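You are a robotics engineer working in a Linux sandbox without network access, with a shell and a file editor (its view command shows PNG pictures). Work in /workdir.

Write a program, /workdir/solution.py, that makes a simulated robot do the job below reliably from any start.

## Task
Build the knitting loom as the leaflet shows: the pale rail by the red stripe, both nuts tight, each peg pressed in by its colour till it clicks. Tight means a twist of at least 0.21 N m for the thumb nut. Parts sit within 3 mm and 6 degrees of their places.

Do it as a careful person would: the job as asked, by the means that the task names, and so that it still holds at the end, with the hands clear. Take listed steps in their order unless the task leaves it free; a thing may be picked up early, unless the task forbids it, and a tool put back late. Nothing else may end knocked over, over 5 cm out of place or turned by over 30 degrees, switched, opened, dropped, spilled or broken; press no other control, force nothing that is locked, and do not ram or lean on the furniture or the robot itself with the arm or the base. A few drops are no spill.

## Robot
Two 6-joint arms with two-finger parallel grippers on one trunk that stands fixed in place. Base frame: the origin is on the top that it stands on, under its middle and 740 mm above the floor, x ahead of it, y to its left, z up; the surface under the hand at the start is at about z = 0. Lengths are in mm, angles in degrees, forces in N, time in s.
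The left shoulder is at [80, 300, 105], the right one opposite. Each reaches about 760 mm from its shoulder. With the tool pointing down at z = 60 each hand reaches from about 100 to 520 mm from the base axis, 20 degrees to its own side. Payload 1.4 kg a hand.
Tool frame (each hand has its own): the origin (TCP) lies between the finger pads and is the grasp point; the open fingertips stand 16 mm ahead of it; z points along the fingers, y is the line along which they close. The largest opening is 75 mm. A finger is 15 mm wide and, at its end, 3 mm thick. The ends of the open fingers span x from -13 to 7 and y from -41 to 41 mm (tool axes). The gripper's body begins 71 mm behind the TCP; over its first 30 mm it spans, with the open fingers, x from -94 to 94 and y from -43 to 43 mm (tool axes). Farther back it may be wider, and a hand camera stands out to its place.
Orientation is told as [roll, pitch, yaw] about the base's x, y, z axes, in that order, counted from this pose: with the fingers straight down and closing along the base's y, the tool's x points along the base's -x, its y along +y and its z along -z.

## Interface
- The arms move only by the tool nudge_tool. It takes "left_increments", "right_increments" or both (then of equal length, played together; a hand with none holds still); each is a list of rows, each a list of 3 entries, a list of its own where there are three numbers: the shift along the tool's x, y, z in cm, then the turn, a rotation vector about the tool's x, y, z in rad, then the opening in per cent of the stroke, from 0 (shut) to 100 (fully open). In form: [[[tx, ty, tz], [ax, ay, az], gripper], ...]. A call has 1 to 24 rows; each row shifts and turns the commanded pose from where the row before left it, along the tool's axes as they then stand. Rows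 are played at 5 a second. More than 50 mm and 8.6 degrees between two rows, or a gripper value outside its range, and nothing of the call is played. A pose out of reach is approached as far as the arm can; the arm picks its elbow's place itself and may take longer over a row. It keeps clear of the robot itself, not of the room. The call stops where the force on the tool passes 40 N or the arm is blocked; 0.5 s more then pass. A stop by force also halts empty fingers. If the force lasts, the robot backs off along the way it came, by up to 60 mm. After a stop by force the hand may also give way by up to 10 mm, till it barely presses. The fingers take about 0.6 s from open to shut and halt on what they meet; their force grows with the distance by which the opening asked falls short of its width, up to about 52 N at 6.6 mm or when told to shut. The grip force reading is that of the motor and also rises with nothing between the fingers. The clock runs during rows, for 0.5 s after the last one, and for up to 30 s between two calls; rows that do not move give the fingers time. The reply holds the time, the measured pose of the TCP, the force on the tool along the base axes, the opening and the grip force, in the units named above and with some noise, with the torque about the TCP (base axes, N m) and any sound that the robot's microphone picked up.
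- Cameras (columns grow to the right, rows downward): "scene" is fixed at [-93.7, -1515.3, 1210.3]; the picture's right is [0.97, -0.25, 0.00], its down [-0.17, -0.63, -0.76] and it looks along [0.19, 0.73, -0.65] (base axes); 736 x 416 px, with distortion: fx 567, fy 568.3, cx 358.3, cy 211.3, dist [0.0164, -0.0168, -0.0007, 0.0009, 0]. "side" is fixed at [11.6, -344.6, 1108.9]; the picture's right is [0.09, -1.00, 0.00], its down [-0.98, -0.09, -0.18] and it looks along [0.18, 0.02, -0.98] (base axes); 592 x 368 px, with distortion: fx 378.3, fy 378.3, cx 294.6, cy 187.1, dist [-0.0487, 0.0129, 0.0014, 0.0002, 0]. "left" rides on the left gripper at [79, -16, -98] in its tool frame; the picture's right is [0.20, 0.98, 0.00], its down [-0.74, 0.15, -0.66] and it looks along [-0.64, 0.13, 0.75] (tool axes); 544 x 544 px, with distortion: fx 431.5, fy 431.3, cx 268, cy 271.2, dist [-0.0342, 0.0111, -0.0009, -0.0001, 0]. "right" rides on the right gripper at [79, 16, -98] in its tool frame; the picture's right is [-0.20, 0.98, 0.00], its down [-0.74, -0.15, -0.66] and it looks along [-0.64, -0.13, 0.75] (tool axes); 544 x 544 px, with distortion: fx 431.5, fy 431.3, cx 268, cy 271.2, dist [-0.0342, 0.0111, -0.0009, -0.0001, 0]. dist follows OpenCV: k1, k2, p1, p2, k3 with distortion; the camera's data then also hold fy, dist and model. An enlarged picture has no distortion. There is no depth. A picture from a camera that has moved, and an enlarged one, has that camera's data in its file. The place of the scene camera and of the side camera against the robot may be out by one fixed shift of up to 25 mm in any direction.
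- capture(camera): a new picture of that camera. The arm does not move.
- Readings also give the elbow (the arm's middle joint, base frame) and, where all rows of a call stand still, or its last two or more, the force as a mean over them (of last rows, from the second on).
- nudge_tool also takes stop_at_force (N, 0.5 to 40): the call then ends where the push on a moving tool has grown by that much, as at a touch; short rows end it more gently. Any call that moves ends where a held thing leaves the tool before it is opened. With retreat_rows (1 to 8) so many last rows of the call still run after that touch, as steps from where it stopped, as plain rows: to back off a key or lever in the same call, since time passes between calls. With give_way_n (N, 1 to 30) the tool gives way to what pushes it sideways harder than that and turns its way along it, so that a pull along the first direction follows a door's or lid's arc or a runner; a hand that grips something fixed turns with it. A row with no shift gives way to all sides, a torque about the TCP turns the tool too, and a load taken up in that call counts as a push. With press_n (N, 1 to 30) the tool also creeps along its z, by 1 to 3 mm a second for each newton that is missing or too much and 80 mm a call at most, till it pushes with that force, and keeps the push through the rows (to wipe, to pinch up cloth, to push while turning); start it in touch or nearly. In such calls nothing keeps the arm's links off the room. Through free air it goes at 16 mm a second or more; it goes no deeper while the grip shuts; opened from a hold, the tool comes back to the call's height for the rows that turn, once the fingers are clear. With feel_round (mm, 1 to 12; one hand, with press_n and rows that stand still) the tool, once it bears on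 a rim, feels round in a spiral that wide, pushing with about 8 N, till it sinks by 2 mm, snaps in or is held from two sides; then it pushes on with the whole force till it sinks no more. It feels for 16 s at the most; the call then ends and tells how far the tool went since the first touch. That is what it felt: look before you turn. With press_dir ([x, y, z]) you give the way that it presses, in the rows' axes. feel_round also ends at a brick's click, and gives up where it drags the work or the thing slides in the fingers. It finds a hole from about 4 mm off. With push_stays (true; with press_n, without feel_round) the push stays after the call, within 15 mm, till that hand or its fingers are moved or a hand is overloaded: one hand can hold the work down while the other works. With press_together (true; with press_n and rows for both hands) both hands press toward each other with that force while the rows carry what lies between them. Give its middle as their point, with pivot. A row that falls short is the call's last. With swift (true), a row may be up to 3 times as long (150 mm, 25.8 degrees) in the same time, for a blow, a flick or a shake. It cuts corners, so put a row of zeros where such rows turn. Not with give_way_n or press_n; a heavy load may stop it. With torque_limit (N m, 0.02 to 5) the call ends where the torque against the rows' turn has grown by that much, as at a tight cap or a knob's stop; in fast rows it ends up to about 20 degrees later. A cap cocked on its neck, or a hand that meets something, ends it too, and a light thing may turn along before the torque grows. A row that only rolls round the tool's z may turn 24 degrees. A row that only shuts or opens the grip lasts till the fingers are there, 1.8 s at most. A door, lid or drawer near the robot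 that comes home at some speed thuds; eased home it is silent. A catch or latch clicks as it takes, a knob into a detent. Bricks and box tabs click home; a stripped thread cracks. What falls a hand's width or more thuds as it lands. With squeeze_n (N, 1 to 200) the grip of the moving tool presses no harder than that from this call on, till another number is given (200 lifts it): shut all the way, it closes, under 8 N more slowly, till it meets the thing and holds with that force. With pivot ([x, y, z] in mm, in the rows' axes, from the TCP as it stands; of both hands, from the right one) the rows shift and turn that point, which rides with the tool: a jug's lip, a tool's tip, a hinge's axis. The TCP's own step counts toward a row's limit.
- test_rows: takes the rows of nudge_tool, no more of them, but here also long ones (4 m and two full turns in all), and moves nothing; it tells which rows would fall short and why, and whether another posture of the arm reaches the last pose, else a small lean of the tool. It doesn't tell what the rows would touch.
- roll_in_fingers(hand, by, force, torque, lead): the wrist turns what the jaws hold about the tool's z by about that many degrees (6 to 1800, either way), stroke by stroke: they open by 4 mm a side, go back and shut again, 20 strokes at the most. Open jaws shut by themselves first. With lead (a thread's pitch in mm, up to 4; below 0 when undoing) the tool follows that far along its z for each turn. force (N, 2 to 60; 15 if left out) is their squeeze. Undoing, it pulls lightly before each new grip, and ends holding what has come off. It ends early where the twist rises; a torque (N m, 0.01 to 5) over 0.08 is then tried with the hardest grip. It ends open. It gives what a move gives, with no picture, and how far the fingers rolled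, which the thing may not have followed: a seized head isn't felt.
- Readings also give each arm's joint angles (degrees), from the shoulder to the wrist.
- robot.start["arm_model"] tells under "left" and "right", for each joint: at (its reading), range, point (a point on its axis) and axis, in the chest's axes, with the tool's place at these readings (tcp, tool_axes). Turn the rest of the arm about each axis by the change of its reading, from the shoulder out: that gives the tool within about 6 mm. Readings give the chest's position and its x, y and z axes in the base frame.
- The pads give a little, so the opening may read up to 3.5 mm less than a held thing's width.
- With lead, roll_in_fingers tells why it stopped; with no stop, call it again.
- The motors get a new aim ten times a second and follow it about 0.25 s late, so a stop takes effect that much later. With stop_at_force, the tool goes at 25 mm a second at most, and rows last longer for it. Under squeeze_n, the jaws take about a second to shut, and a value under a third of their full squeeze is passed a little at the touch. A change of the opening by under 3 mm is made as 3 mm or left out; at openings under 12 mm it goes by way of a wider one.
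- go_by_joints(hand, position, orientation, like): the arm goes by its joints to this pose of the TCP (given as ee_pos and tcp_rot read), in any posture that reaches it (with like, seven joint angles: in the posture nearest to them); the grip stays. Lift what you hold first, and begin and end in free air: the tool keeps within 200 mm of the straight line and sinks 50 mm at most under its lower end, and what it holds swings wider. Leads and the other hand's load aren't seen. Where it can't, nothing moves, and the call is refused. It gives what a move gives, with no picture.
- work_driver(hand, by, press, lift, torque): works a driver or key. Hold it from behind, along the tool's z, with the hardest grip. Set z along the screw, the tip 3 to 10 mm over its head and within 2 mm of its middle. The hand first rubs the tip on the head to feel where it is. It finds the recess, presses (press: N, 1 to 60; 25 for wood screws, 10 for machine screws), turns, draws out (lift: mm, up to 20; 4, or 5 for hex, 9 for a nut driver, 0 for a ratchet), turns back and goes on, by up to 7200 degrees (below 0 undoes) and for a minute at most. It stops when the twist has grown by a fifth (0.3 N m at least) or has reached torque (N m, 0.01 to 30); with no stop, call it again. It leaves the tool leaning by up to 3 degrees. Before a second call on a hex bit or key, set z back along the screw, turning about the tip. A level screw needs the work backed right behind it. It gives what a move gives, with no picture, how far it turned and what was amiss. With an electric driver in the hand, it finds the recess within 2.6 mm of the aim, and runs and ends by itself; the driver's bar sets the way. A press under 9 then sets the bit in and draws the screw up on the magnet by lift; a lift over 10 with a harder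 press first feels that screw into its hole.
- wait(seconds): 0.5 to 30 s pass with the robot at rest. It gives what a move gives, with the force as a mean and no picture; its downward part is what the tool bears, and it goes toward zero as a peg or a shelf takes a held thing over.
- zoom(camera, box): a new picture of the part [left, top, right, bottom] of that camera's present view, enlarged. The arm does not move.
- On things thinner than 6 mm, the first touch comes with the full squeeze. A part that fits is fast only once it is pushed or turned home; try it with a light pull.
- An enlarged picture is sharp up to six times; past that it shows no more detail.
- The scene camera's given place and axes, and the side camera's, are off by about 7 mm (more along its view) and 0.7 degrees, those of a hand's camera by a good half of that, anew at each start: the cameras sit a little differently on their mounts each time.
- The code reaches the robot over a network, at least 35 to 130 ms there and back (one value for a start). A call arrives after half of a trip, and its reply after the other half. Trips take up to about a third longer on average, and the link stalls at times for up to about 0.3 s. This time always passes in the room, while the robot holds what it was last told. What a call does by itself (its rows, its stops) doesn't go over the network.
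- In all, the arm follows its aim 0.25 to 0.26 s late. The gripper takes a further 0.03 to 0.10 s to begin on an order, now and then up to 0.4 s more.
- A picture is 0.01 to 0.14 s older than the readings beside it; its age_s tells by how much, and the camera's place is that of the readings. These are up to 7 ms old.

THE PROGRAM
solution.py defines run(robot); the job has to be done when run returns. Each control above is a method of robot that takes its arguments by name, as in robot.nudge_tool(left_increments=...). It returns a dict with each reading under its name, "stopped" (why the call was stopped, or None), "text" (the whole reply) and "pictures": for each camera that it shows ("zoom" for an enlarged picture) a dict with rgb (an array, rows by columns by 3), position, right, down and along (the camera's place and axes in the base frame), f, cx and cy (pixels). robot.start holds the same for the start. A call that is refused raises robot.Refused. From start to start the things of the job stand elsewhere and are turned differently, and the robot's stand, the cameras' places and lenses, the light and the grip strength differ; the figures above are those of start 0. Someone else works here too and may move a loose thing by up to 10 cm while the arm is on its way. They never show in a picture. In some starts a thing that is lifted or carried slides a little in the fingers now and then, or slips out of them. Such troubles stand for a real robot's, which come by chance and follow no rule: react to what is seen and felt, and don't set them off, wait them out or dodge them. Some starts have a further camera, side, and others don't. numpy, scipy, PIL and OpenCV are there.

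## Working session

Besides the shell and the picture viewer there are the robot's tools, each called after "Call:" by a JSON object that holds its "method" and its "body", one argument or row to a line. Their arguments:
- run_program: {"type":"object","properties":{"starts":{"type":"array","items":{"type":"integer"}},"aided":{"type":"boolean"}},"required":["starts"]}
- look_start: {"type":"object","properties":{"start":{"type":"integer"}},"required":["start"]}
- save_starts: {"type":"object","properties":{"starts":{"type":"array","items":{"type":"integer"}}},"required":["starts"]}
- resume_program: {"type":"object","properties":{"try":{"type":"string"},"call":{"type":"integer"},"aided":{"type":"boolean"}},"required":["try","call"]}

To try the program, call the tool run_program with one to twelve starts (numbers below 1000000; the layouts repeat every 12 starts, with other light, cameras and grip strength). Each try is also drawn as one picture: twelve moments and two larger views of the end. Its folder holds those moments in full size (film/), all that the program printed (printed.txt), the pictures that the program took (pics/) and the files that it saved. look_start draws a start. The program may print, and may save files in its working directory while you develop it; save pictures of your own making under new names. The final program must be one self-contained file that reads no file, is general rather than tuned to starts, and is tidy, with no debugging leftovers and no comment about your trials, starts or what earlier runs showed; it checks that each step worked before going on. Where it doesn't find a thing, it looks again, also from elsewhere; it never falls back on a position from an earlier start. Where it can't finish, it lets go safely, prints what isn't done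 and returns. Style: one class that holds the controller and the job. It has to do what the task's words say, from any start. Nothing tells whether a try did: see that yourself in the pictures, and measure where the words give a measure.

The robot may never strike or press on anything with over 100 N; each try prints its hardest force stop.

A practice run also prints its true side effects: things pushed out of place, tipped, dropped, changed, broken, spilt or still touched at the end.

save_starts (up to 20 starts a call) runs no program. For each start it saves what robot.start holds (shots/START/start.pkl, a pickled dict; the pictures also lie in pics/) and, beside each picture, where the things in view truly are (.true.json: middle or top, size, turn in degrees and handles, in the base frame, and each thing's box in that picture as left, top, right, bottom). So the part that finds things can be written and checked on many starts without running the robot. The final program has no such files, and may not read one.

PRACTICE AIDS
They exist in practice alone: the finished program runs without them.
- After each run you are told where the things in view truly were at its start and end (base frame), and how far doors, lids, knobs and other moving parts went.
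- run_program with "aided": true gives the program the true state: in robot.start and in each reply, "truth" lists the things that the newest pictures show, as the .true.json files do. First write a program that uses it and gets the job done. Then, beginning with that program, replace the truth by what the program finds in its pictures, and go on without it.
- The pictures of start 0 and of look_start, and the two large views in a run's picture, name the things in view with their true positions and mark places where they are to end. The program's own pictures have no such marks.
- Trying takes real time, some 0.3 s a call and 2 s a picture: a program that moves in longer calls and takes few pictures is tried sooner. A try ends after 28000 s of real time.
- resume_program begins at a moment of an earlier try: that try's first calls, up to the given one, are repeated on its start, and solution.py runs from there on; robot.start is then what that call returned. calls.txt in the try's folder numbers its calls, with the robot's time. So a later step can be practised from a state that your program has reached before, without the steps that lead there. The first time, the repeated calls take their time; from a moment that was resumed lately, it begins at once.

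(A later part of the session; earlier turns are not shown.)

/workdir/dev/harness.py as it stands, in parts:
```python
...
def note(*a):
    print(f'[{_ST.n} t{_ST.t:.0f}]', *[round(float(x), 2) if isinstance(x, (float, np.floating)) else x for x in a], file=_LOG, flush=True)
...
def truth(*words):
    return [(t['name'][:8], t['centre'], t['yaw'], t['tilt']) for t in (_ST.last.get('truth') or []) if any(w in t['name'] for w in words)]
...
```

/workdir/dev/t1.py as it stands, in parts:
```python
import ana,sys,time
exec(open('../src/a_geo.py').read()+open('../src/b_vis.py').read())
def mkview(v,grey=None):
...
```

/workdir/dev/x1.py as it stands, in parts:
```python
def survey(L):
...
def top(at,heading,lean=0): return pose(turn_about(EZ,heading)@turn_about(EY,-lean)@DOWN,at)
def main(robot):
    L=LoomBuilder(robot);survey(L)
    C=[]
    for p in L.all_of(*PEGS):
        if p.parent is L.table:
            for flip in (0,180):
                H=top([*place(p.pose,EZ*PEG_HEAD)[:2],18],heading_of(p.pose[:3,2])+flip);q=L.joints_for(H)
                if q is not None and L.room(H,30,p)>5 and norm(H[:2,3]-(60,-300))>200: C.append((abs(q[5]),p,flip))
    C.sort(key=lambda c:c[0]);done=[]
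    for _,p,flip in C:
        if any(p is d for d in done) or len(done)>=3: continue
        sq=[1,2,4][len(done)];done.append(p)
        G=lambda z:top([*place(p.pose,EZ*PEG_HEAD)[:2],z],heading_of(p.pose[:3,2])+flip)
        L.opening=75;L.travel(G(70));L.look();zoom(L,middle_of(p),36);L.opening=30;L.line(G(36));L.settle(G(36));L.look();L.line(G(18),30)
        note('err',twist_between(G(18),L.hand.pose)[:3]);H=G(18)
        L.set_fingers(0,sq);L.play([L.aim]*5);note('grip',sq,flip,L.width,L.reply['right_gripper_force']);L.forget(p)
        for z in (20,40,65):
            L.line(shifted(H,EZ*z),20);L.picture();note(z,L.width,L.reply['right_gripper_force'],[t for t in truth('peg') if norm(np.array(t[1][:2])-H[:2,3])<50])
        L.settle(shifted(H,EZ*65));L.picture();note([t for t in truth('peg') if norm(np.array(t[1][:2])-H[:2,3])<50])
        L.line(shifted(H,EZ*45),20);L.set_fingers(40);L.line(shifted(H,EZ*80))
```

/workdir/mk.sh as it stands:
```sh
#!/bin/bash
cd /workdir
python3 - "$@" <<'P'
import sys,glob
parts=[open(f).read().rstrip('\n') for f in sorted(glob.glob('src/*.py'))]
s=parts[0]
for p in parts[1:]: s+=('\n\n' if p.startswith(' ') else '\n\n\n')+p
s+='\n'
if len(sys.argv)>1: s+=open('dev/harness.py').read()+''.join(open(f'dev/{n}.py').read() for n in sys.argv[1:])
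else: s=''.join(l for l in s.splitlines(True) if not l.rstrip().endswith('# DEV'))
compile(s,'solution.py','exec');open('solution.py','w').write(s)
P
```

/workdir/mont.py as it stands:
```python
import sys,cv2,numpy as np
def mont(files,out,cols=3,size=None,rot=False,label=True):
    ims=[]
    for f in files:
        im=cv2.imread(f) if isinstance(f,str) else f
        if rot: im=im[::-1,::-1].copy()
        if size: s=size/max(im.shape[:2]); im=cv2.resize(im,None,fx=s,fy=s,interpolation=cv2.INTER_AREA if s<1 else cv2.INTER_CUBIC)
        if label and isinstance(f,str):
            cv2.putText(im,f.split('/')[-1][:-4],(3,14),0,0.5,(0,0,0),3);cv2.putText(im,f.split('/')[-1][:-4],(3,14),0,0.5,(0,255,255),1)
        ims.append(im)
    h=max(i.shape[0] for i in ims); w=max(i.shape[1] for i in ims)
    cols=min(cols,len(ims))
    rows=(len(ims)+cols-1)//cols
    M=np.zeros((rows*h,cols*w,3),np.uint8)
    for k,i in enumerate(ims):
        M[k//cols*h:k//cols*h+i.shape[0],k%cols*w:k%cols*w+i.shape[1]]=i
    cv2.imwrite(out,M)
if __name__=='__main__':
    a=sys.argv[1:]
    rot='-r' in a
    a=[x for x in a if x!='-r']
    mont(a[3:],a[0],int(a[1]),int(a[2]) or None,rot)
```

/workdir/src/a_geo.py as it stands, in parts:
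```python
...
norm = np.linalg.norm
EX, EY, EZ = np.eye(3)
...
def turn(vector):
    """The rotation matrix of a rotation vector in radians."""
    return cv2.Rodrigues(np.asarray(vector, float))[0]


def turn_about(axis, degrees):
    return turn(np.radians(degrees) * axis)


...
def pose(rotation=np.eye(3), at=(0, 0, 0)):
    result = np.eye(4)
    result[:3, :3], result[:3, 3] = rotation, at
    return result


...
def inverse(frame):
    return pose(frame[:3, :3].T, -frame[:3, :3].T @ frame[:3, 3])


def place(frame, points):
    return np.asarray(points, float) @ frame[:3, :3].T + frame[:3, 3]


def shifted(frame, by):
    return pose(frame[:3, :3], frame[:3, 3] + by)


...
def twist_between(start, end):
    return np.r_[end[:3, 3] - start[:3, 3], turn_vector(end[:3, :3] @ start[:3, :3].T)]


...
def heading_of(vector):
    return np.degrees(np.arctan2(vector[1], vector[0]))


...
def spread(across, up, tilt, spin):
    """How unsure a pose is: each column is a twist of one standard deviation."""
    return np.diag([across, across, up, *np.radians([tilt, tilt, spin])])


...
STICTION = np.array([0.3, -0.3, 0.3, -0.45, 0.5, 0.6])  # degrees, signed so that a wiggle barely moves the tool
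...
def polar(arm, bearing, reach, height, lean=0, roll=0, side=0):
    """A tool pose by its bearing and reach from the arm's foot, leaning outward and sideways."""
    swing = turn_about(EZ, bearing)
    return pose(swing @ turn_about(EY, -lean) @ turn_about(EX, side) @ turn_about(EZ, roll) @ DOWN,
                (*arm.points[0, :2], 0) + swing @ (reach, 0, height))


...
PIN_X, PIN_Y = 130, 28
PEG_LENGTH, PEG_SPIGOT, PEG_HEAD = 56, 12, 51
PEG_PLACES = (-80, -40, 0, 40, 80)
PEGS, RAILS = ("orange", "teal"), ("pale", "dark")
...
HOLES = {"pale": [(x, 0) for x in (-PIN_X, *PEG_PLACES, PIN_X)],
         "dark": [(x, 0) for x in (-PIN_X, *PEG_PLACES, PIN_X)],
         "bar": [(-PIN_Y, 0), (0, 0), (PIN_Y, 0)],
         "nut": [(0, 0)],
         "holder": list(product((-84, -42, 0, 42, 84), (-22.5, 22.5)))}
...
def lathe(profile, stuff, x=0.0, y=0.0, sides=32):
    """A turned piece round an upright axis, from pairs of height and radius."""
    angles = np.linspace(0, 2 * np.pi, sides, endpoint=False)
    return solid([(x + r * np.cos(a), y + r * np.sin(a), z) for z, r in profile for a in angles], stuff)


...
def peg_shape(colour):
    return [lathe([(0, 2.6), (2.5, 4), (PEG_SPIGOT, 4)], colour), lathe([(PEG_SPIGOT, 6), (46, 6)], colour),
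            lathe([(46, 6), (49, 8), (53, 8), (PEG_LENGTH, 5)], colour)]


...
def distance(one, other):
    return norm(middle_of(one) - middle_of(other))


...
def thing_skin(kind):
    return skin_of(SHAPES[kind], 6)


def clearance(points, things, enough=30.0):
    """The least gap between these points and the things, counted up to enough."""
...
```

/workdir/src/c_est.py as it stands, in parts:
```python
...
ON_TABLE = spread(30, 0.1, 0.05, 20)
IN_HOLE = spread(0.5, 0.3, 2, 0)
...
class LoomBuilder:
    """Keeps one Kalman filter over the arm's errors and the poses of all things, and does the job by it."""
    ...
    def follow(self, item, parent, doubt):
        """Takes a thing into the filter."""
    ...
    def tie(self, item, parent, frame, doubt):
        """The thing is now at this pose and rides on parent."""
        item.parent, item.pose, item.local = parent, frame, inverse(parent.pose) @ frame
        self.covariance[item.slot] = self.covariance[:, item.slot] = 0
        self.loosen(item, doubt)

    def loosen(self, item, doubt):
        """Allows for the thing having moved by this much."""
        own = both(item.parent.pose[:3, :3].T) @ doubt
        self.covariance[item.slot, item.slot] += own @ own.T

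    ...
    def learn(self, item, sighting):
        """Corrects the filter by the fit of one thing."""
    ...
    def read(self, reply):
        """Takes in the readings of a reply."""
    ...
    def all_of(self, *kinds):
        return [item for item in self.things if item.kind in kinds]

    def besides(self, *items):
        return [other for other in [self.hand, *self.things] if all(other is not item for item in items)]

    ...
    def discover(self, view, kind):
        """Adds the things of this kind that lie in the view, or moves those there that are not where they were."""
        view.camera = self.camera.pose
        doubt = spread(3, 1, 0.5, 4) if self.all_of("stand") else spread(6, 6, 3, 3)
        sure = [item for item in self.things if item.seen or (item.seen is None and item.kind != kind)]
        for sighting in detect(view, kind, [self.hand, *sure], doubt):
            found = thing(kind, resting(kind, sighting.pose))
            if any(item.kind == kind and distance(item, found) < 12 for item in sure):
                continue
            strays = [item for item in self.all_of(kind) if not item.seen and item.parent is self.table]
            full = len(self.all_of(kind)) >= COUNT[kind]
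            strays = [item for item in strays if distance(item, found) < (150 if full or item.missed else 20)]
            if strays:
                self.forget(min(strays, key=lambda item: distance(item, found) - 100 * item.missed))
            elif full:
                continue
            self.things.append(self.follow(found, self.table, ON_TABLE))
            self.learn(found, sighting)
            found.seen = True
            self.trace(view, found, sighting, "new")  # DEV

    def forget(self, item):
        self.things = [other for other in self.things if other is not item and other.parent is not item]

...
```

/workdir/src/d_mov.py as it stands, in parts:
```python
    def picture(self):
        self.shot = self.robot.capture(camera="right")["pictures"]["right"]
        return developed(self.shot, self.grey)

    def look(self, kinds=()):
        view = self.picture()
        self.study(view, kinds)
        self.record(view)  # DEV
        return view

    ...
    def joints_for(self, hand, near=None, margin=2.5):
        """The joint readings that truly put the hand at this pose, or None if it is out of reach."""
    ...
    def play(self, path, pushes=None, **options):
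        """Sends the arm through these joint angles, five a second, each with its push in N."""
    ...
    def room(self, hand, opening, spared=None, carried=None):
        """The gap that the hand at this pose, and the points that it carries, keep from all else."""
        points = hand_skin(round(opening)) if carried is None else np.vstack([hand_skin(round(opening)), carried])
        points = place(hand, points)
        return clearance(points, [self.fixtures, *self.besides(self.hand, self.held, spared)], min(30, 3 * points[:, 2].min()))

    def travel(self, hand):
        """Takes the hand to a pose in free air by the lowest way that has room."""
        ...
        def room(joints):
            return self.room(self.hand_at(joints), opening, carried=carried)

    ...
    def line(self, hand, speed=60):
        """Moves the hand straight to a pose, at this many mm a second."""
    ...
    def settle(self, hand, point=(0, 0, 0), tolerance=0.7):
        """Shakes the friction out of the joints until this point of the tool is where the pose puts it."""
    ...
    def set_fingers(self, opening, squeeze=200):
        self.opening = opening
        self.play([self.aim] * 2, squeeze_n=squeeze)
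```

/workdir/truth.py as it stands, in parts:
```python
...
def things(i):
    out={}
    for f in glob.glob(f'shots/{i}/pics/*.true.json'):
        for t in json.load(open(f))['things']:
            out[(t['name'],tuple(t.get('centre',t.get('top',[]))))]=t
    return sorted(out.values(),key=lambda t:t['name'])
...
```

```bash
cd /workdir && cat runs/011_start{6,9}/notes.txt | cut -c1-260; ls runs/011_start6 | tr '\n' ' '; python3 mont.py -r v/a.png 7 280 $(ls runs/011_start6/pics/*.png | tail -21) $(ls runs/011_start9/pics/*.png | tail -21)
```

```text
[45 t55] {'stand': 1, 'holder': 1, 'pale': 1, 'dark': 1, 'bar': 2, 'nut': 2, 'orange': 5, 'teal': 5}
[52 t87] err [-0.81  0.39  0.16]
[54 t90] grip 1 0 15.3 4.1
[56 t92] 20 15.3 4.2 [('teal loo', [160.0, -521.0, 25.0], 100.0, 87)]
[58 t94] 40 15.3 4.8 [('teal loo', [161.0, -522.0, 46.0], 100.0, 87)]
[60 t97] 65 15.3 5.0 [('teal loo', [161.0, -523.0, 70.0], 100.0, 87)]
[65 t107] [('teal loo', [160.0, -522.0, 72.0], 99.0, 87)]
[80 t133] err [-1.58  1.59  1.31]
[82 t137] grip 2 180 15.6 5.8
[84 t138] 20 15.6 5.5 [('orange l', [380.0, -592.0, 25.0], -139.0, 88)]
[86 t140] 40 15.6 5.4 [('orange l', [381.0, -592.0, 47.0], -140.0, 88)]
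[88 t143] 65 15.6 5.9 [('orange l', [381.0, -593.0, 74.0], -142.0, 88)]
[95 t158] [('orange l', [381.0, -592.0, 73.0], -139.0, 88)]
[108 t180] err [-0.05  0.26  1.83]
[110 t184] grip 4 180 15.3 6.6
[112 t185] 20 15.3 6.6 [('teal loo', [83.0, -593.0, 24.0], -61.0, 87)]
[114 t187] 40 15.3 6.8 [('teal loo', [83.0, -594.0, 44.0], -60.0, 87)]
[116 t190] 65 15.3 6.7 [('teal loo', [83.0, -593.0, 69.0], -60.0, 87)]
[121 t200] [('teal loo', [84.0, -591.0, 70.0], -64.0, 87)]
[124 t205] cpu 26.47
[45 t52] {'stand': 1, 'holder': 1, 'pale': 1, 'dark': 1, 'bar': 2, 'nut': 2, 'orange': 5, 'teal': 5}
[53 t87] err [-1.9   1.63  0.86]
[55 t91] grip 1 0 0.0 6.5
[57 t93] 20 0.0 5.8 [('teal loo', [322.0, -604.0, 7.0], 154.0, 87)]
[59 t95] 40 0.0 6.2 [('teal loo', [322.0, -604.0, 7.0], 154.0, 87)]
[61 t97] 65 0.0 6.4 [('teal loo', [322.0, -604.0, 7.0], 154.0, 87)]
[68 t112] [('teal loo', [322.0, -604.0, 7.0], 154.0, 87)]
[79 t127] err [0.11 0.26 1.86]
[81 t131] grip 2 0 15.5 5.8
[83 t133] 20 15.5 6.6 [('teal loo', [416.0, -454.0, 23.0], 26.0, 87), ('orange l', [363.0, -489.0, 7.0], 116.0, 87)]
[85 t135] 40 15.5 6.5 [('teal loo', [417.0, -454.0, 42.0], 26.0, 87), ('orange l', [363.0, -489.0, 7.0], 116.0, 87)]
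[87 t137] 65 15.5 6.0 [('teal loo', [416.0, -454.0, 68.0], 27.0, 87), ('orange l', [363.0, -489.0, 7.0], 116.0, 87)]
[91 t144] [('teal loo', [414.0, -454.0, 69.0], 25.0, 87), ('orange l', [363.0, -489.0, 7.0], 116.0, 87)]
[102 t161] err [-0.44  1.2   0.12]
[104 t165] grip 4 0 15.5 5.7
[106 t167] 20 15.5 5.5 [('teal loo', [91.0, -500.0, 26.0], 86.0, 87)]
[108 t168] 40 15.5 5.8 [('teal loo', [91.0, -500.0, 46.0], 86.0, 87)]
[110 t171] 65 15.5 5.0 [('teal loo', [91.0, -500.0, 71.0], 86.0, 87)]
[112 t173] [('teal loo', [91.0, -500.0, 72.0], 85.0, 87)]
[115 t178] cpu 28.11
calls.txt film film.png log.pkl notes.txt ov ov_0047_001.jpg ov_0051_002.jpg ov_0070_003.jpg ov_0079_004.jpg ov_0100_005.jpg ov_0107_006.jpg pics printed.txt solution.py state_0045.pk state_0048.pk state_0071.pk state_0101.pk 
```

View /workdir/v/a.png

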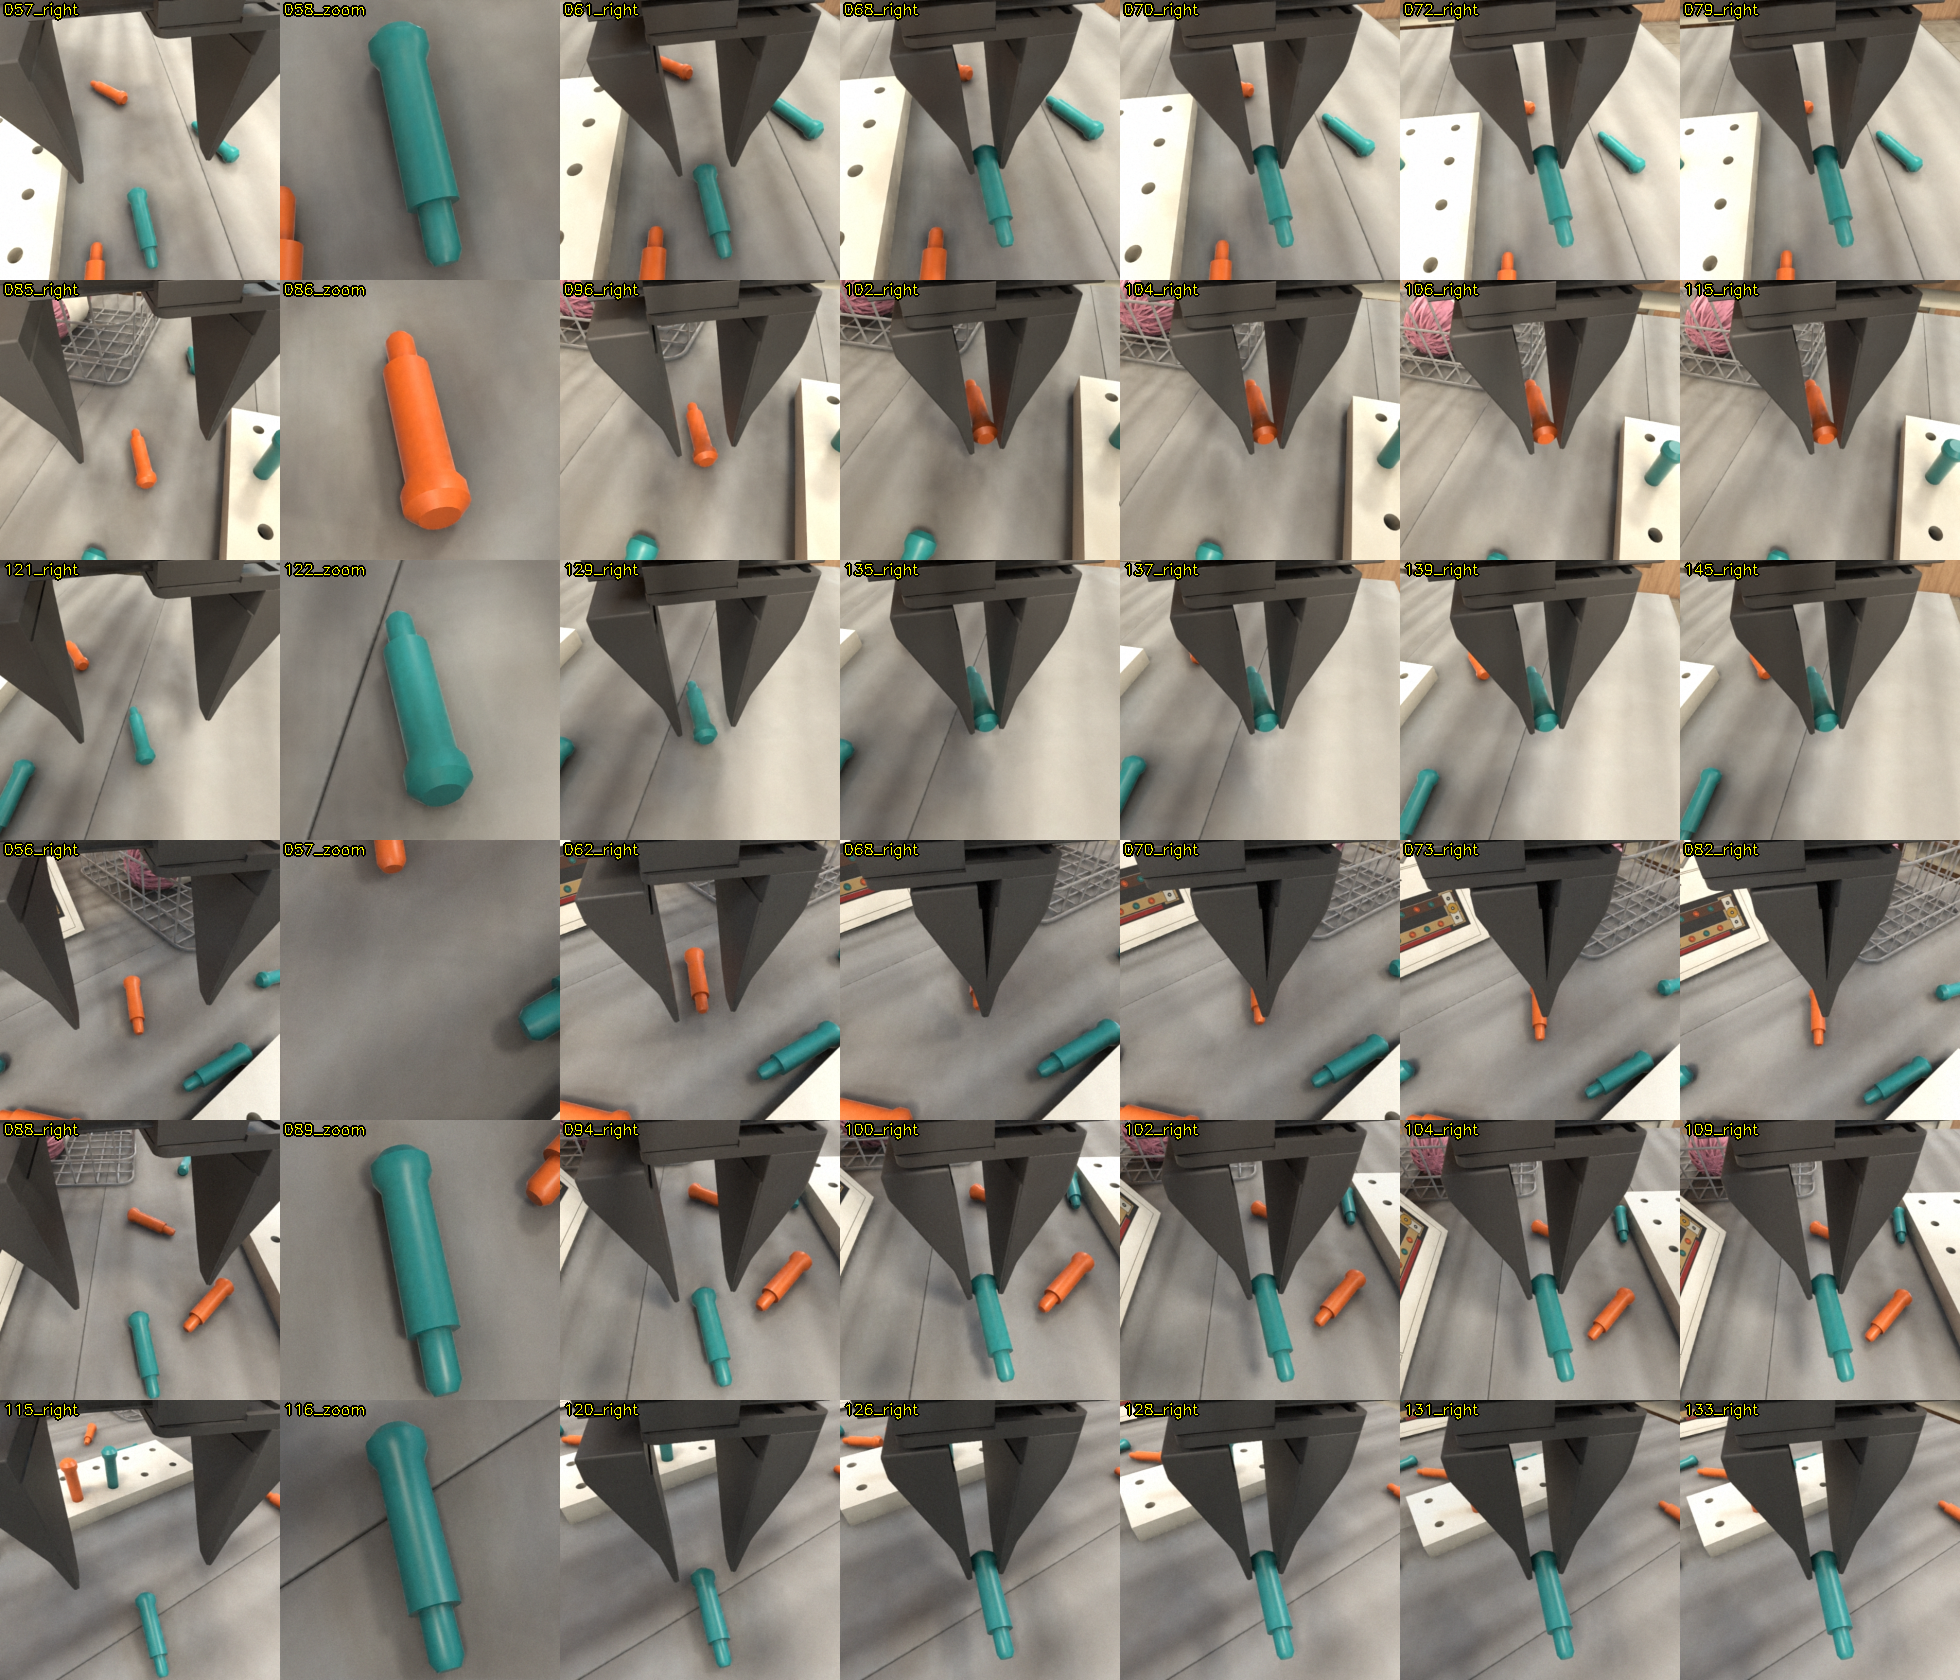

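```bash
cd /workdir && python3 - <<'E'
c=open('src/c_est.py').read()
c=c.replace('''            if strays:
                self.forget(min(strays, key=lambda item: distance(item, found) - 100 * item.missed))
            elif full:
                continue
            self.things.append(self.follow(found, self.table, ON_TABLE))
            self.learn(found, sighting)
            found.seen = True
''','''            if strays:
                found, frame = min(strays, key=lambda item: distance(item, found) - 100 * item.missed), found.pose
                self.tie(found, self.table, frame, ON_TABLE)
            elif full:
                continue
            else:
                self.things.append(self.follow(found, self.table, ON_TABLE))
            self.learn(found, sighting)
            found.seen, found.missed = True, 0
''')
open('src/c_est.py','w').write(c)
a=open('src/a_geo.py').read()
a=a.replace("lathe([(46, 6), (49, 8), (53, 8), (PEG_LENGTH, 5)], colour)","lathe([(46, 6), (PEG_HEAD, 8), (PEG_LENGTH, 4.8)], colour)").replace("56, 12, 51","56, 12, 52")
open('src/a_geo.py','w').write(a)
x=open('dev/x1.py').read()
open('dev/x0.py','w').write(x[:x.index('def main')])
E
cat > dev/x2.py <<'E'
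def main(robot):
    L=LoomBuilder(robot);survey(L);holder=L.all_of('holder')[0];done=[]
    for flip,sq,push,lean in [(0,2,0.5,35),(180,2,0.5,28),(0,5,1,35),(180,5,1,28)]:
        C=[]
        for p in L.all_of(*PEGS):
            if p.parent is L.table and not any(p is d for d in done):
                H=top([*place(p.pose,EZ*PEG_HEAD)[:2],18],heading_of(p.pose[:3,2])+flip);q=L.joints_for(H)
                if q is not None and L.room(H,30,p)>4 and norm(H[:2,3]-(60,-300))>180: C.append((abs(q[5]),p))
        if not C: continue
        p=min(C,key=lambda c:c[0])[1];done.append(p)
        G=lambda z:top([*place(p.pose,EZ*PEG_HEAD)[:2],z],heading_of(p.pose[:3,2])+flip)
        L.opening=75;L.travel(G(70));L.look();L.opening=30;L.line(G(36));L.settle(G(36),tolerance=1.5);L.look();L.line(G(17.5),30)
        L.set_fingers(0,sq);L.play([L.aim]*3);note('grip',sq,flip,L.width,L.reply['right_gripper_force'])
        L.held=p;L.tie(p,L.hand,p.pose,spread(1.5,1,3,4));L.line(shifted(L.hand.pose,EZ*30));L.look()
        sgn=1 if flip==0 else -1;head=place(p.local,EZ*PEG_HEAD);note('head',head,'axis',p.local[:3,2])
        def arc(spot,n):
            out=[]
            for t in np.linspace(0,1,14):
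                a=np.radians(lean+3+(87-lean)*t);R=top((0,0,0),heading_of(n*sgn),sgn*lean*(1-t))[:3,:3]
                out.append(pose(R,spot+n*(4+49*np.cos(a))+EZ*49*np.sin(a)-R@head))
            return out
        best=None
        for (x,y),n in [((x,s*45),s*EY) for x in (-80,-40,0,40,80) for s in (-1,1)]+[((s*105,y),s*EX) for y in (-20,0,20) for s in (-1,1)]:
            spot=place(holder.pose,(x,y,10));n=holder.pose[:3,:3]@n;A=arc(spot,n);chk=[shifted(A[0],n*8),A[0],A[6],A[13]]
            if any(L.joints_for(h) is None for h in chk): continue
            r=min(L.room(h,16) for h in chk);r=min(r,clearance(place(chk[0]@p.local,thing_skin(p.kind)),L.besides(L.hand,p,holder)))
            sc=min(r,10)-abs(np.cross(spot-holder.pose[:3,3],n)[2])/50
            if best is None or sc>best[0]: best=(sc,r,x,y,n)
        note(best);_,_,x,y,n=best
        A=arc(place(holder.pose,(x,y,10)),n);L.travel(shifted(A[0],n*5+EZ*15));L.look();A=arc(place(holder.pose,(x,y,10)),n);L.line(shifted(A[0],n*4));L.settle(shifted(A[0],n*4),tolerance=1.5);L.look();h0=holder.pose.copy()
        Q=[L.joints_for(h) for h in A]
        for part in ([Q[0]]*2+Q[:5],Q[5:10],Q[10:]+Q[-1:]):
            L.play(part,[-n*push]*len(part));L.picture();note(L.width,L.reply['right_force'],[t for t in truth('peg') if t[1][2]>10 and t[3]>0],truth('hold'))
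        L.line(shifted(A[-1],n*12+EZ*3));L.set_fingers(0)
        L.tie(p,L.hand,L.hand.pose@pose(turn_about(EX,180),head+EZ*PEG_HEAD),spread(5,2,7,0));L.loosen(holder,spread(2,0,0,1));L.look()
        note('after',L.width,'head',place(p.local,EZ*PEG_HEAD),'axis',p.local[:3,2],'holder moved',twist_between(h0,holder.pose)*[1,1,1,57,57,57])
        seat=max((s for s in HOLES['holder'] if not any(t.seat==s for t in L.things)),key=lambda s:L.room(top(place(holder.pose,(*s,68)),-45),30))
        def at(z):
            R=top((0,0,0),-45)[:3,:3];ax=R@p.local[:3,2];R=turn(np.cross(ax,EZ))@R
            return pose(R,place(holder.pose,(*seat,z))-R@p.local[:3,3])
        L.travel(at(40));L.look();L.line(at(21));L.settle(at(21),p.local[:3,3]);L.look();note('off',place(inverse(holder.pose),p.pose[:3,3])-(*seat,0));L.line(at(6),25);L.look();note('in',place(inverse(holder.pose),p.pose[:3,3])-(*seat,0))
        L.set_fingers(30);L.held=None;L.tie(p,holder,holder.pose@pose(at=(*seat,6)),IN_HOLE);p.seat=seat;L.line(shifted(L.hand.pose,EZ*30));L.look();note(p.seen,p.local[:3,3],p.local[:3,2])
E
./mk.sh x0 x2
```

```text
(no output)
```

Call:
{"method": "run_program", "body": {
  "starts": [6,7],
  "aided": true
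}}

```text
start 6: the program ran to its end; ended at 314 s after 202 calls; force stops 0; side effects: none; picture: runs/012_start6/film.png
truly, at the start (base frame, mm): knitting loom stand middle [268.0, -250.0, 41.0], turned -94.0 degrees; pale rail middle [384.0, -166.0, 11.0], turned -86.0 degrees; dark rail middle [461.0, -297.0, 11.0], turned -88.0 degrees; clamp bar middle [279.0, -21.0, 7.0], turned -169.0 degrees; clamp bar middle [131.0, -123.0, 7.0], turned 13.0 degrees; orange loom peg middle [102.0, -454.0, 7.0], turned -142.0 degrees; teal loom peg middle [386.0, -486.0, 7.0], turned 88.0 degrees; orange loom peg middle [196.0, -484.0, 7.0], turned -167.0 degrees; teal loom peg middle [288.0, -592.0, 34.0], turned 90.0 degrees; orange loom peg middle [181.0, -683.0, 7.0], turned -121.0 degrees; teal loom peg middle [160.0, -520.0, 7.0], turned 95.0 degrees; orange loom peg middle [387.0, -375.0, 7.0], turned 108.0 degrees; teal loom peg middle [355.0, -743.0, 7.0], turned -73.0 degrees; orange loom peg middle [380.0, -589.0, 7.0], turned -63.0 degrees; teal loom peg middle [83.0, -592.0, 7.0], turned -65.0 degrees; thumb nut middle [130.0, 27.0, 8.0], turned 127.0 degrees
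truly, at the end (base frame, mm): knitting loom stand middle [268.0, -250.0, 41.0], turned -94.0 degrees; pale rail middle [384.0, -166.0, 11.0], turned -86.0 degrees; dark rail middle [461.0, -297.0, 11.0], turned -88.0 degrees; clamp bar middle [279.0, -21.0, 7.0], turned -169.0 degrees; clamp bar middle [131.0, -123.0, 7.0], turned 13.0 degrees; orange loom peg middle [102.0, -454.0, 7.0], turned -142.0 degrees; teal loom peg middle [395.0, -485.0, 7.0], turned 6.0 degrees; orange loom peg middle [242.0, -549.0, 34.0], turned -39.0 degrees; teal loom peg middle [287.0, -592.0, 34.0], turned 89.0 degrees; orange loom peg middle [181.0, -683.0, 7.0], turned -121.0 degrees; teal loom peg middle [198.0, -446.0, 7.0], turned -166.0 degrees; orange loom peg middle [387.0, -375.0, 7.0], turned 108.0 degrees; teal loom peg middle [355.0, -743.0, 7.0], turned -73.0 degrees; orange loom peg middle [380.0, -589.0, 7.0], turned -63.0 degrees; teal loom peg middle [83.0, -592.0, 7.0], turned -65.0 degrees; thumb nut middle [130.0, 27.0, 8.0], turned 127.0 degrees

start 7: the program ran to its end; ended at 104 s after 70 calls; force stops 0; side effects: kb peg7 is still touched; picture: runs/012_start7/film.png
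truly, at the start (base frame, mm): knitting loom stand middle [261.0, -265.0, 41.0], turned -87.0 degrees; pale rail middle [379.0, -235.0, 11.0], turned -90.0 degrees; dark rail middle [435.0, -232.0, 11.0], turned -86.0 degrees; clamp bar middle [429.0, -15.0, 7.0], turned 158.0 degrees; clamp bar middle [185.0, -42.0, 7.0], turned -75.0 degrees; orange loom peg middle [243.0, -466.0, 34.0], turned 90.0 degrees; teal loom peg middle [347.0, -523.0, 7.0], turned -46.0 degrees; orange loom peg middle [68.0, -472.0, 7.0], turned -87.0 degrees; teal loom peg middle [431.0, -510.0, 7.0], turned 172.0 degrees; orange loom peg middle [203.0, -707.0, 7.0], turned -130.0 degrees; teal loom peg middle [243.0, -550.0, 34.0], turned 90.0 degrees; orange loom peg middle [387.0, -453.0, 7.0], turned 169.0 degrees; teal loom peg middle [283.0, -726.0, 7.0], turned 93.0 degrees; orange loom peg middle [371.0, -607.0, 7.0], turned -67.0 degrees; teal loom peg middle [192.0, -558.0, 7.0], turned 83.0 degrees; thumb nut middle [270.0, 52.0, 8.0], turned -119.0 degrees
truly, at the end (base frame, mm): knitting loom stand middle [261.0, -265.0, 41.0], turned -87.0 degrees; pale rail middle [379.0, -235.0, 11.0], turned -90.0 degrees; dark rail middle [435.0, -232.0, 11.0], turned -86.0 degrees; clamp bar middle [429.0, -15.0, 7.0], turned 158.0 degrees; clamp bar middle [185.0, -42.0, 7.0], turned -75.0 degrees; orange loom peg middle [241.0, -466.0, 34.0], turned 90.0 degrees; teal loom peg middle [347.0, -523.0, 7.0], turned -46.0 degrees; orange loom peg middle [68.0, -472.0, 7.0], turned -87.0 degrees; teal loom peg middle [431.0, -510.0, 7.0], turned 172.0 degrees; orange loom peg middle [203.0, -707.0, 7.0], turned -130.0 degrees; teal loom peg middle [241.0, -550.0, 34.0], turned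 90.0 degrees; orange loom peg middle [306.0, -551.0, 52.0], turned -180.0 degrees; teal loom peg middle [283.0, -726.0, 7.0], turned 93.0 degrees; orange loom peg middle [371.0, -607.0, 7.0], turned -67.0 degrees; teal loom peg middle [192.0, -558.0, 7.0], turned 83.0 degrees; thumb nut middle [270.0, 52.0, 8.0], turned -119.0 degrees
Traceback (most recent call last):
  File "solution.py", line 971, in run
    try: main(_Robot(robot))
         ~~~~^^^^^^^^^^^^^^^
  File "solution.py", line 1030, in main
    L.travel(at(40));L.look();L.line(at(21));L.settle(at(21),p.local[:3,3]);L.look();note('off',place(inverse(holder.pose),p.pose[:3,3])-(*seat,0));L.line(at(6),25);L.look();note('in',place(inverse(holder.pose),p.pose[:3,3])-(*seat,0))
    ~~~~~~~~^^^^^^^^
  File "solution.py", line 887, in travel
    raise RuntimeError("a pose is out of reach")
RuntimeError: a pose is out of reach
```

```bash
cd /workdir && cat runs/012_start{6,7}/notes.txt | grep '^\[' | cut -c1-230; python3 mont.py -r v/a.png 11 190 $(ls runs/012_start6/pics/*.png | tail -n +26 | head -44);  python3 mont.py v/b.png 5 380 $(ls runs/012_start6/ov_*.jpg | head -10) $(ls runs/012_start7/ov_*.jpg | tail -5)
```

```text
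[45 t55] {'stand': 1, 'holder': 1, 'pale': 1, 'dark': 1, 'bar': 2, 'nut': 2, 'orange': 5, 'teal': 5}
[53 t91] grip 2 0 15.3 5.6
[55 t93] head [-1.16 -0.24 10.5 ] axis [-1.    0.01 -0.04]
[55 t93] (np.float64(9.999967676166783), np.float64(19.345867154686836), 0, -45, array([ 1.  , -0.01,  0.  ]))
[64 t110] 15.6 [-2.8, 3.6, -1.2] [('teal loo', [319.0, -551.0, 40.0], -162.0, 62)] []
[66 t111] 15.6 [-3.7, 4.0, -1.8] [('teal loo', [301.0, -550.0, 52.0], -147.0, 76)] []
[68 t113] 15.6 [-5.3, 3.8, -1.4] [('teal loo', [287.0, -551.0, 58.0], -111.0, 86)] []
[71 t116] after 15.0 head [-1.16 -0.24 10.5 ] axis [ 0. -0. -1.] holder moved [-0.78 -0.63 -0.01 -0.   -0.   -0.1 ]
[78 t129] off [ 0.18 -0.1  21.18]
[80 t131] in [-0.23 -0.4   7.79]
[83 t134] False [-84.   22.5   6. ] [0. 0. 1.]
[92 t150] grip 2 180 15.3 4.5
[94 t151] head [0.42 0.21 9.99] axis [ 1.   -0.02 -0.05]
[94 t151] (np.float64(-0.03342927533123241), np.float64(0.7665567732602705), 40, 45, array([-1.  ,  0.02, -0.  ]))
[102 t165] 15.6 [3.8, -2.7, 0.0] [('teal loo', [198.0, -509.0, 31.0], -144.0, 45)] []
[104 t167] 15.6 [3.8, -3.5, 0.2] [('teal loo', [207.0, -508.0, 35.0], -152.0, 23)] []
[106 t169] 15.6 [3.5, -2.9, -0.3] [('teal loo', [216.0, -507.0, 36.0], -154.0, 3)] []
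[109 t171] after 15.0 head [0.29 0.12 9.93] axis [ 0.1   0.01 -0.99] holder moved [ 0.88 -0.16  0.    0.   -0.01 -1.02]
[117 t187] off [ 0.38 -0.51 21.33]
[119 t189] in [ 1.9   1.5  16.45]
[122 t192] False [ 42.  -22.5   6. ] [0. 0. 1.]
[131 t208] grip 5 0 15.3 6.2
[133 t210] head [-0.83 -0.08 11.7 ] axis [-1.   -0.01 -0.04]
[133 t210] (np.float64(9.999971850191331), np.float64(18.619082151434654), 0, -45, array([ 1.  , -0.03,  0.  ]))
[141 t224] 15.3 [-2.4, 3.8, -0.8] [('teal loo', [328.0, -550.0, 31.0], -60.0, 33)] []
[143 t226] 15.3 [-4.4, 3.8, 0.1] [('teal loo', [320.0, -549.0, 35.0], -54.0, 12)] []
[145 t227] 15.3 [-4.2, 3.0, -1.4] [('teal loo', [313.0, -550.0, 37.0], -52.0, 4)] []
[148 t230] after 14.3 head [-0.86 -0.82 11.8 ] axis [ 0.05 -0.05 -1.  ] holder moved [-0.11 -0.1  -0.    0.   -0.    0.03]
[156 t246] off [-0.19 -0.67 20.9 ]
[158 t248] in [ 6.99  7.97 14.61]
[161 t251] False [84.  22.5  6. ] [ 0. -0.  1.]
[171 t269] grip 5 180 15.6 5.3
[173 t271] head [-0.96  0.14  9.86] axis [ 1.   -0.03 -0.05]
[173 t271] (np.float64(-2.0517142384189366), np.float64(-2.0516492922474185), 0, 45, array([-1.  ,  0.03, -0.  ]))
[181 t284] 15.6 [3.4, -3.4, -0.4] [('orange l', [200.0, -550.0, 29.0], 3.0, 40)] []
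[183 t286] 15.6 [2.8, -3.0, -0.3] [('orange l', [210.0, -549.0, 34.0], 4.0, 16)] []
[185 t288] 15.6 [1.3, -1.4, -1.4] [('orange l', [217.0, -550.0, 36.0], 5.0, 1)] []
[188 t291] after 15.0 head [0.54 0.73 8.31] axis [ 0.03  0.02 -1.  ] holder moved [ 0.58  0.22  0.    0.01 -0.    0.06]
[197 t309] off [-0.49 -0.22 20.47]
[199 t311] in [0.18 0.38 5.9 ]
[202 t314] True [ 0.55 23.19  5.88] [-0.01 -0.01  1.  ]
[202 t314] cpu 46.66
[45 t53] {'stand': 1, 'holder': 1, 'pale': 1, 'dark': 1, 'bar': 2, 'nut': 2, 'orange': 5, 'teal': 5}
[54 t87] grip 2 0 15.4 5.3
[56 t89] head [-1.77  0.01 10.33] axis [-1.    0.02 -0.03]
[56 t89] (np.float64(9.99990200468329), np.float64(11.867511069735464), 0, -45, array([1.  , 0.01, 0.  ]))
[63 t98] 15.4 [-3.1, 3.0, 0.5] [('orange l', [329.0, -553.0, 38.0], 179.0, 49)] []
[65 t100] 15.4 [-3.8, 3.2, -1.5] [('orange l', [308.0, -550.0, 42.0], -180.0, 48)] []
[67 t102] 15.4 [-5.4, 3.4, -1.9] [('orange l', [292.0, -551.0, 48.0], -180.0, 59)] []
[70 t104] after 14.6 head [-1.77  0.01 10.33] axis [ 0. -0. -1.] holder moved [-1.36  0.04  0.    0.   -0.   -0.09]
[70 t104] Traceback (most recent call last):
[70 t104] cpu 24.28
```

View /workdir/v/b.png

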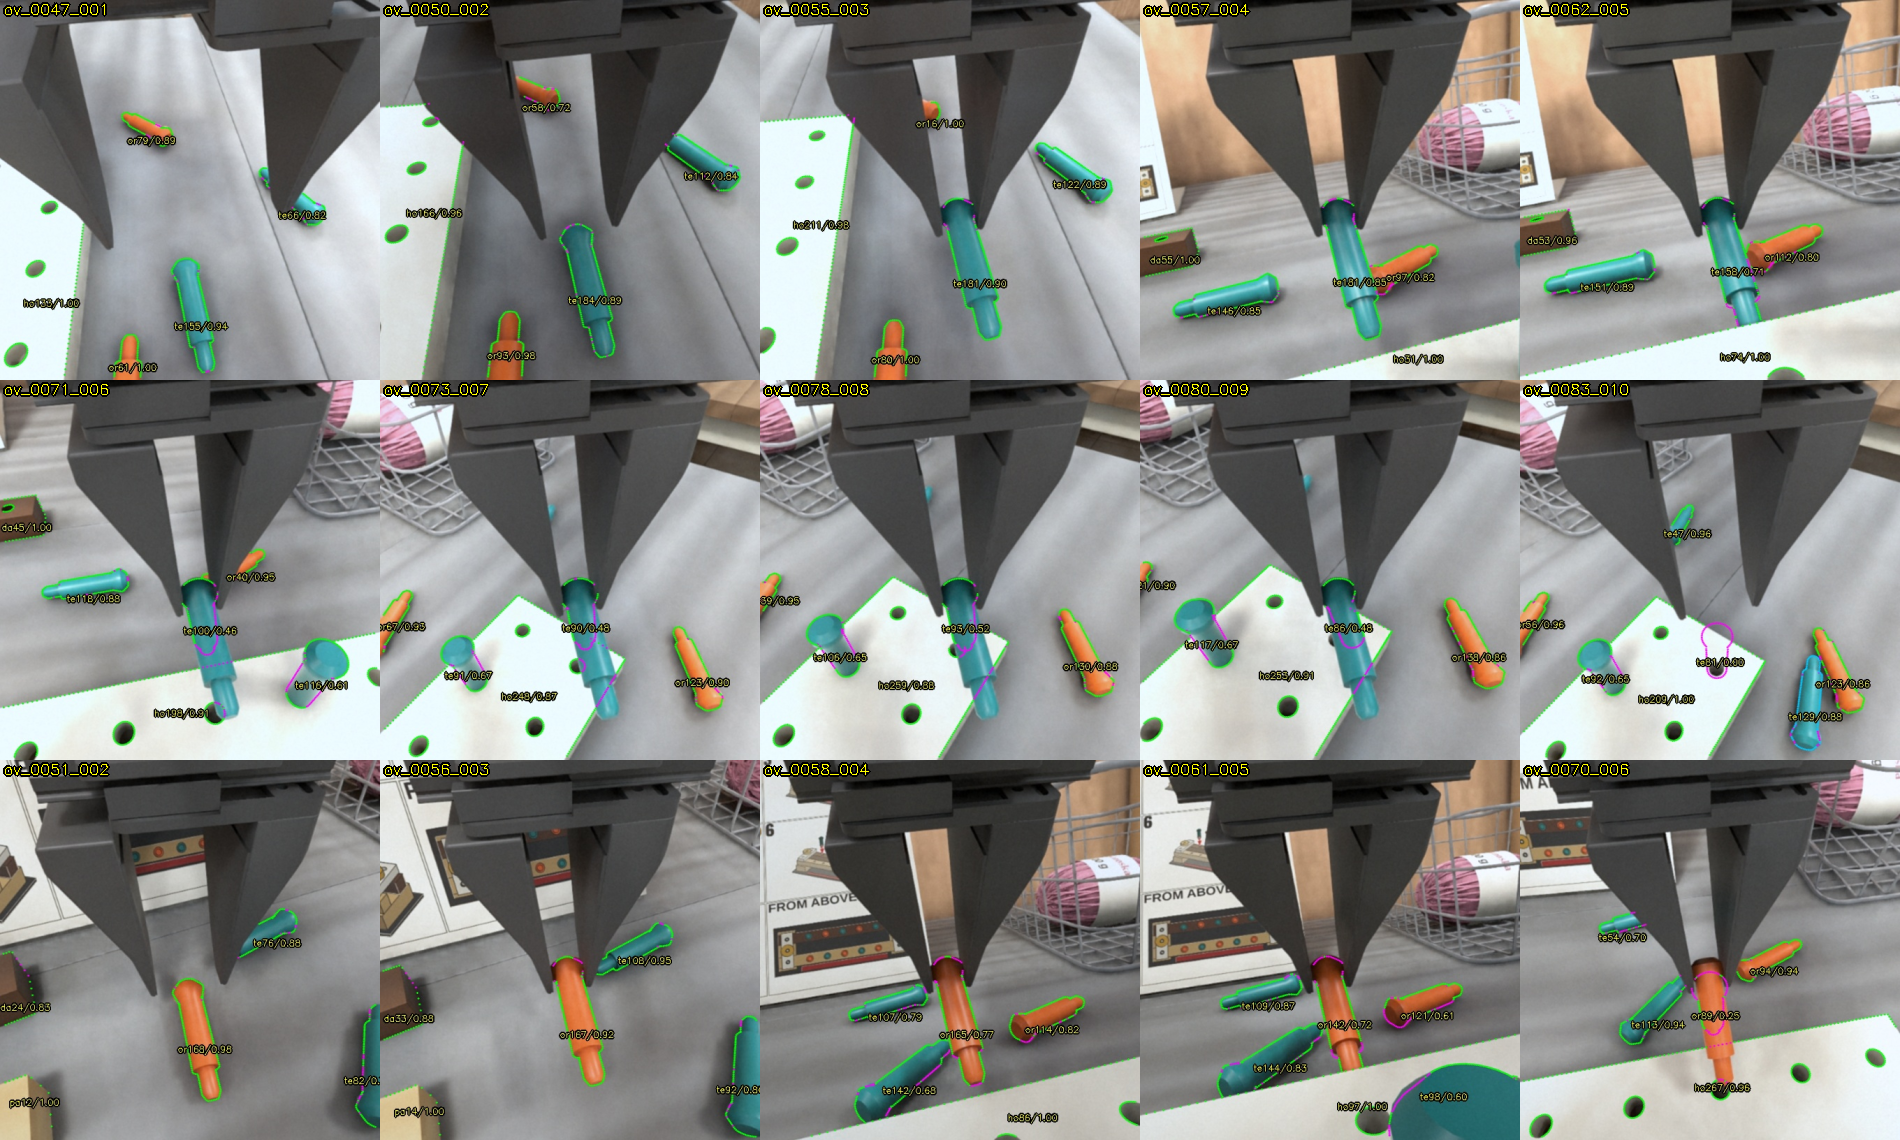

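```bash
cd /workdir && cat > dev/x3.py <<'E'
def main(robot):
    L=LoomBuilder(robot);L.line(shifted(L.hand.pose,(-60,0,10)));rng=np.random.default_rng(0);out=[]
    for rep in range(5):
      for m in range(5):
        H=[polar(L.arm,0,190,110),polar(L.arm,-50,340,100),polar(L.arm,20,250,110,0,70),polar(L.arm,10,240,105),polar(L.arm,45,300,100,0,-40)][rep]
        if m==0: L.travel(H)
        else: L.line(H)
        n0=_ST.n;L.settle(H,(0,0,60),0.7);n=_ST.n-n0;E=[];q0=L.aim
        for z in (0,2,4,6,10):
            T=shifted(H,-EZ*z);q=L.joints_for(T,L.aim);a=L.aim
            if z:
                if m==0: L.play([q])
                if m==1: L.play([q+abs(STICTION)*np.clip((q-q0)/.15,-1,1)*.8])
                if m==2: L.play([q+STICTION*s for s in (1,-1,1,-1,0)])
                if m==3: L.play([q+STICTION*s for s in (1.6,-1.6,1.3,-1,0)])
                if m==4: L.play([q+STICTION*[0,1,1,1,0,0]*s for s in (2,-2,1.5,-1,0)])
            e=turn_about(EZ,q[0]).T@(place(L.hand.pose,(0,0,60))-place(T,(0,0,60)));E.append(np.r_[q-q0,L.joints-q,e])
        out.append((rep,m,n,np.array(E)))
    _pk.dump(out,open('out.pk','wb'))
E
./mk.sh x3
```

```text
(no output)
```

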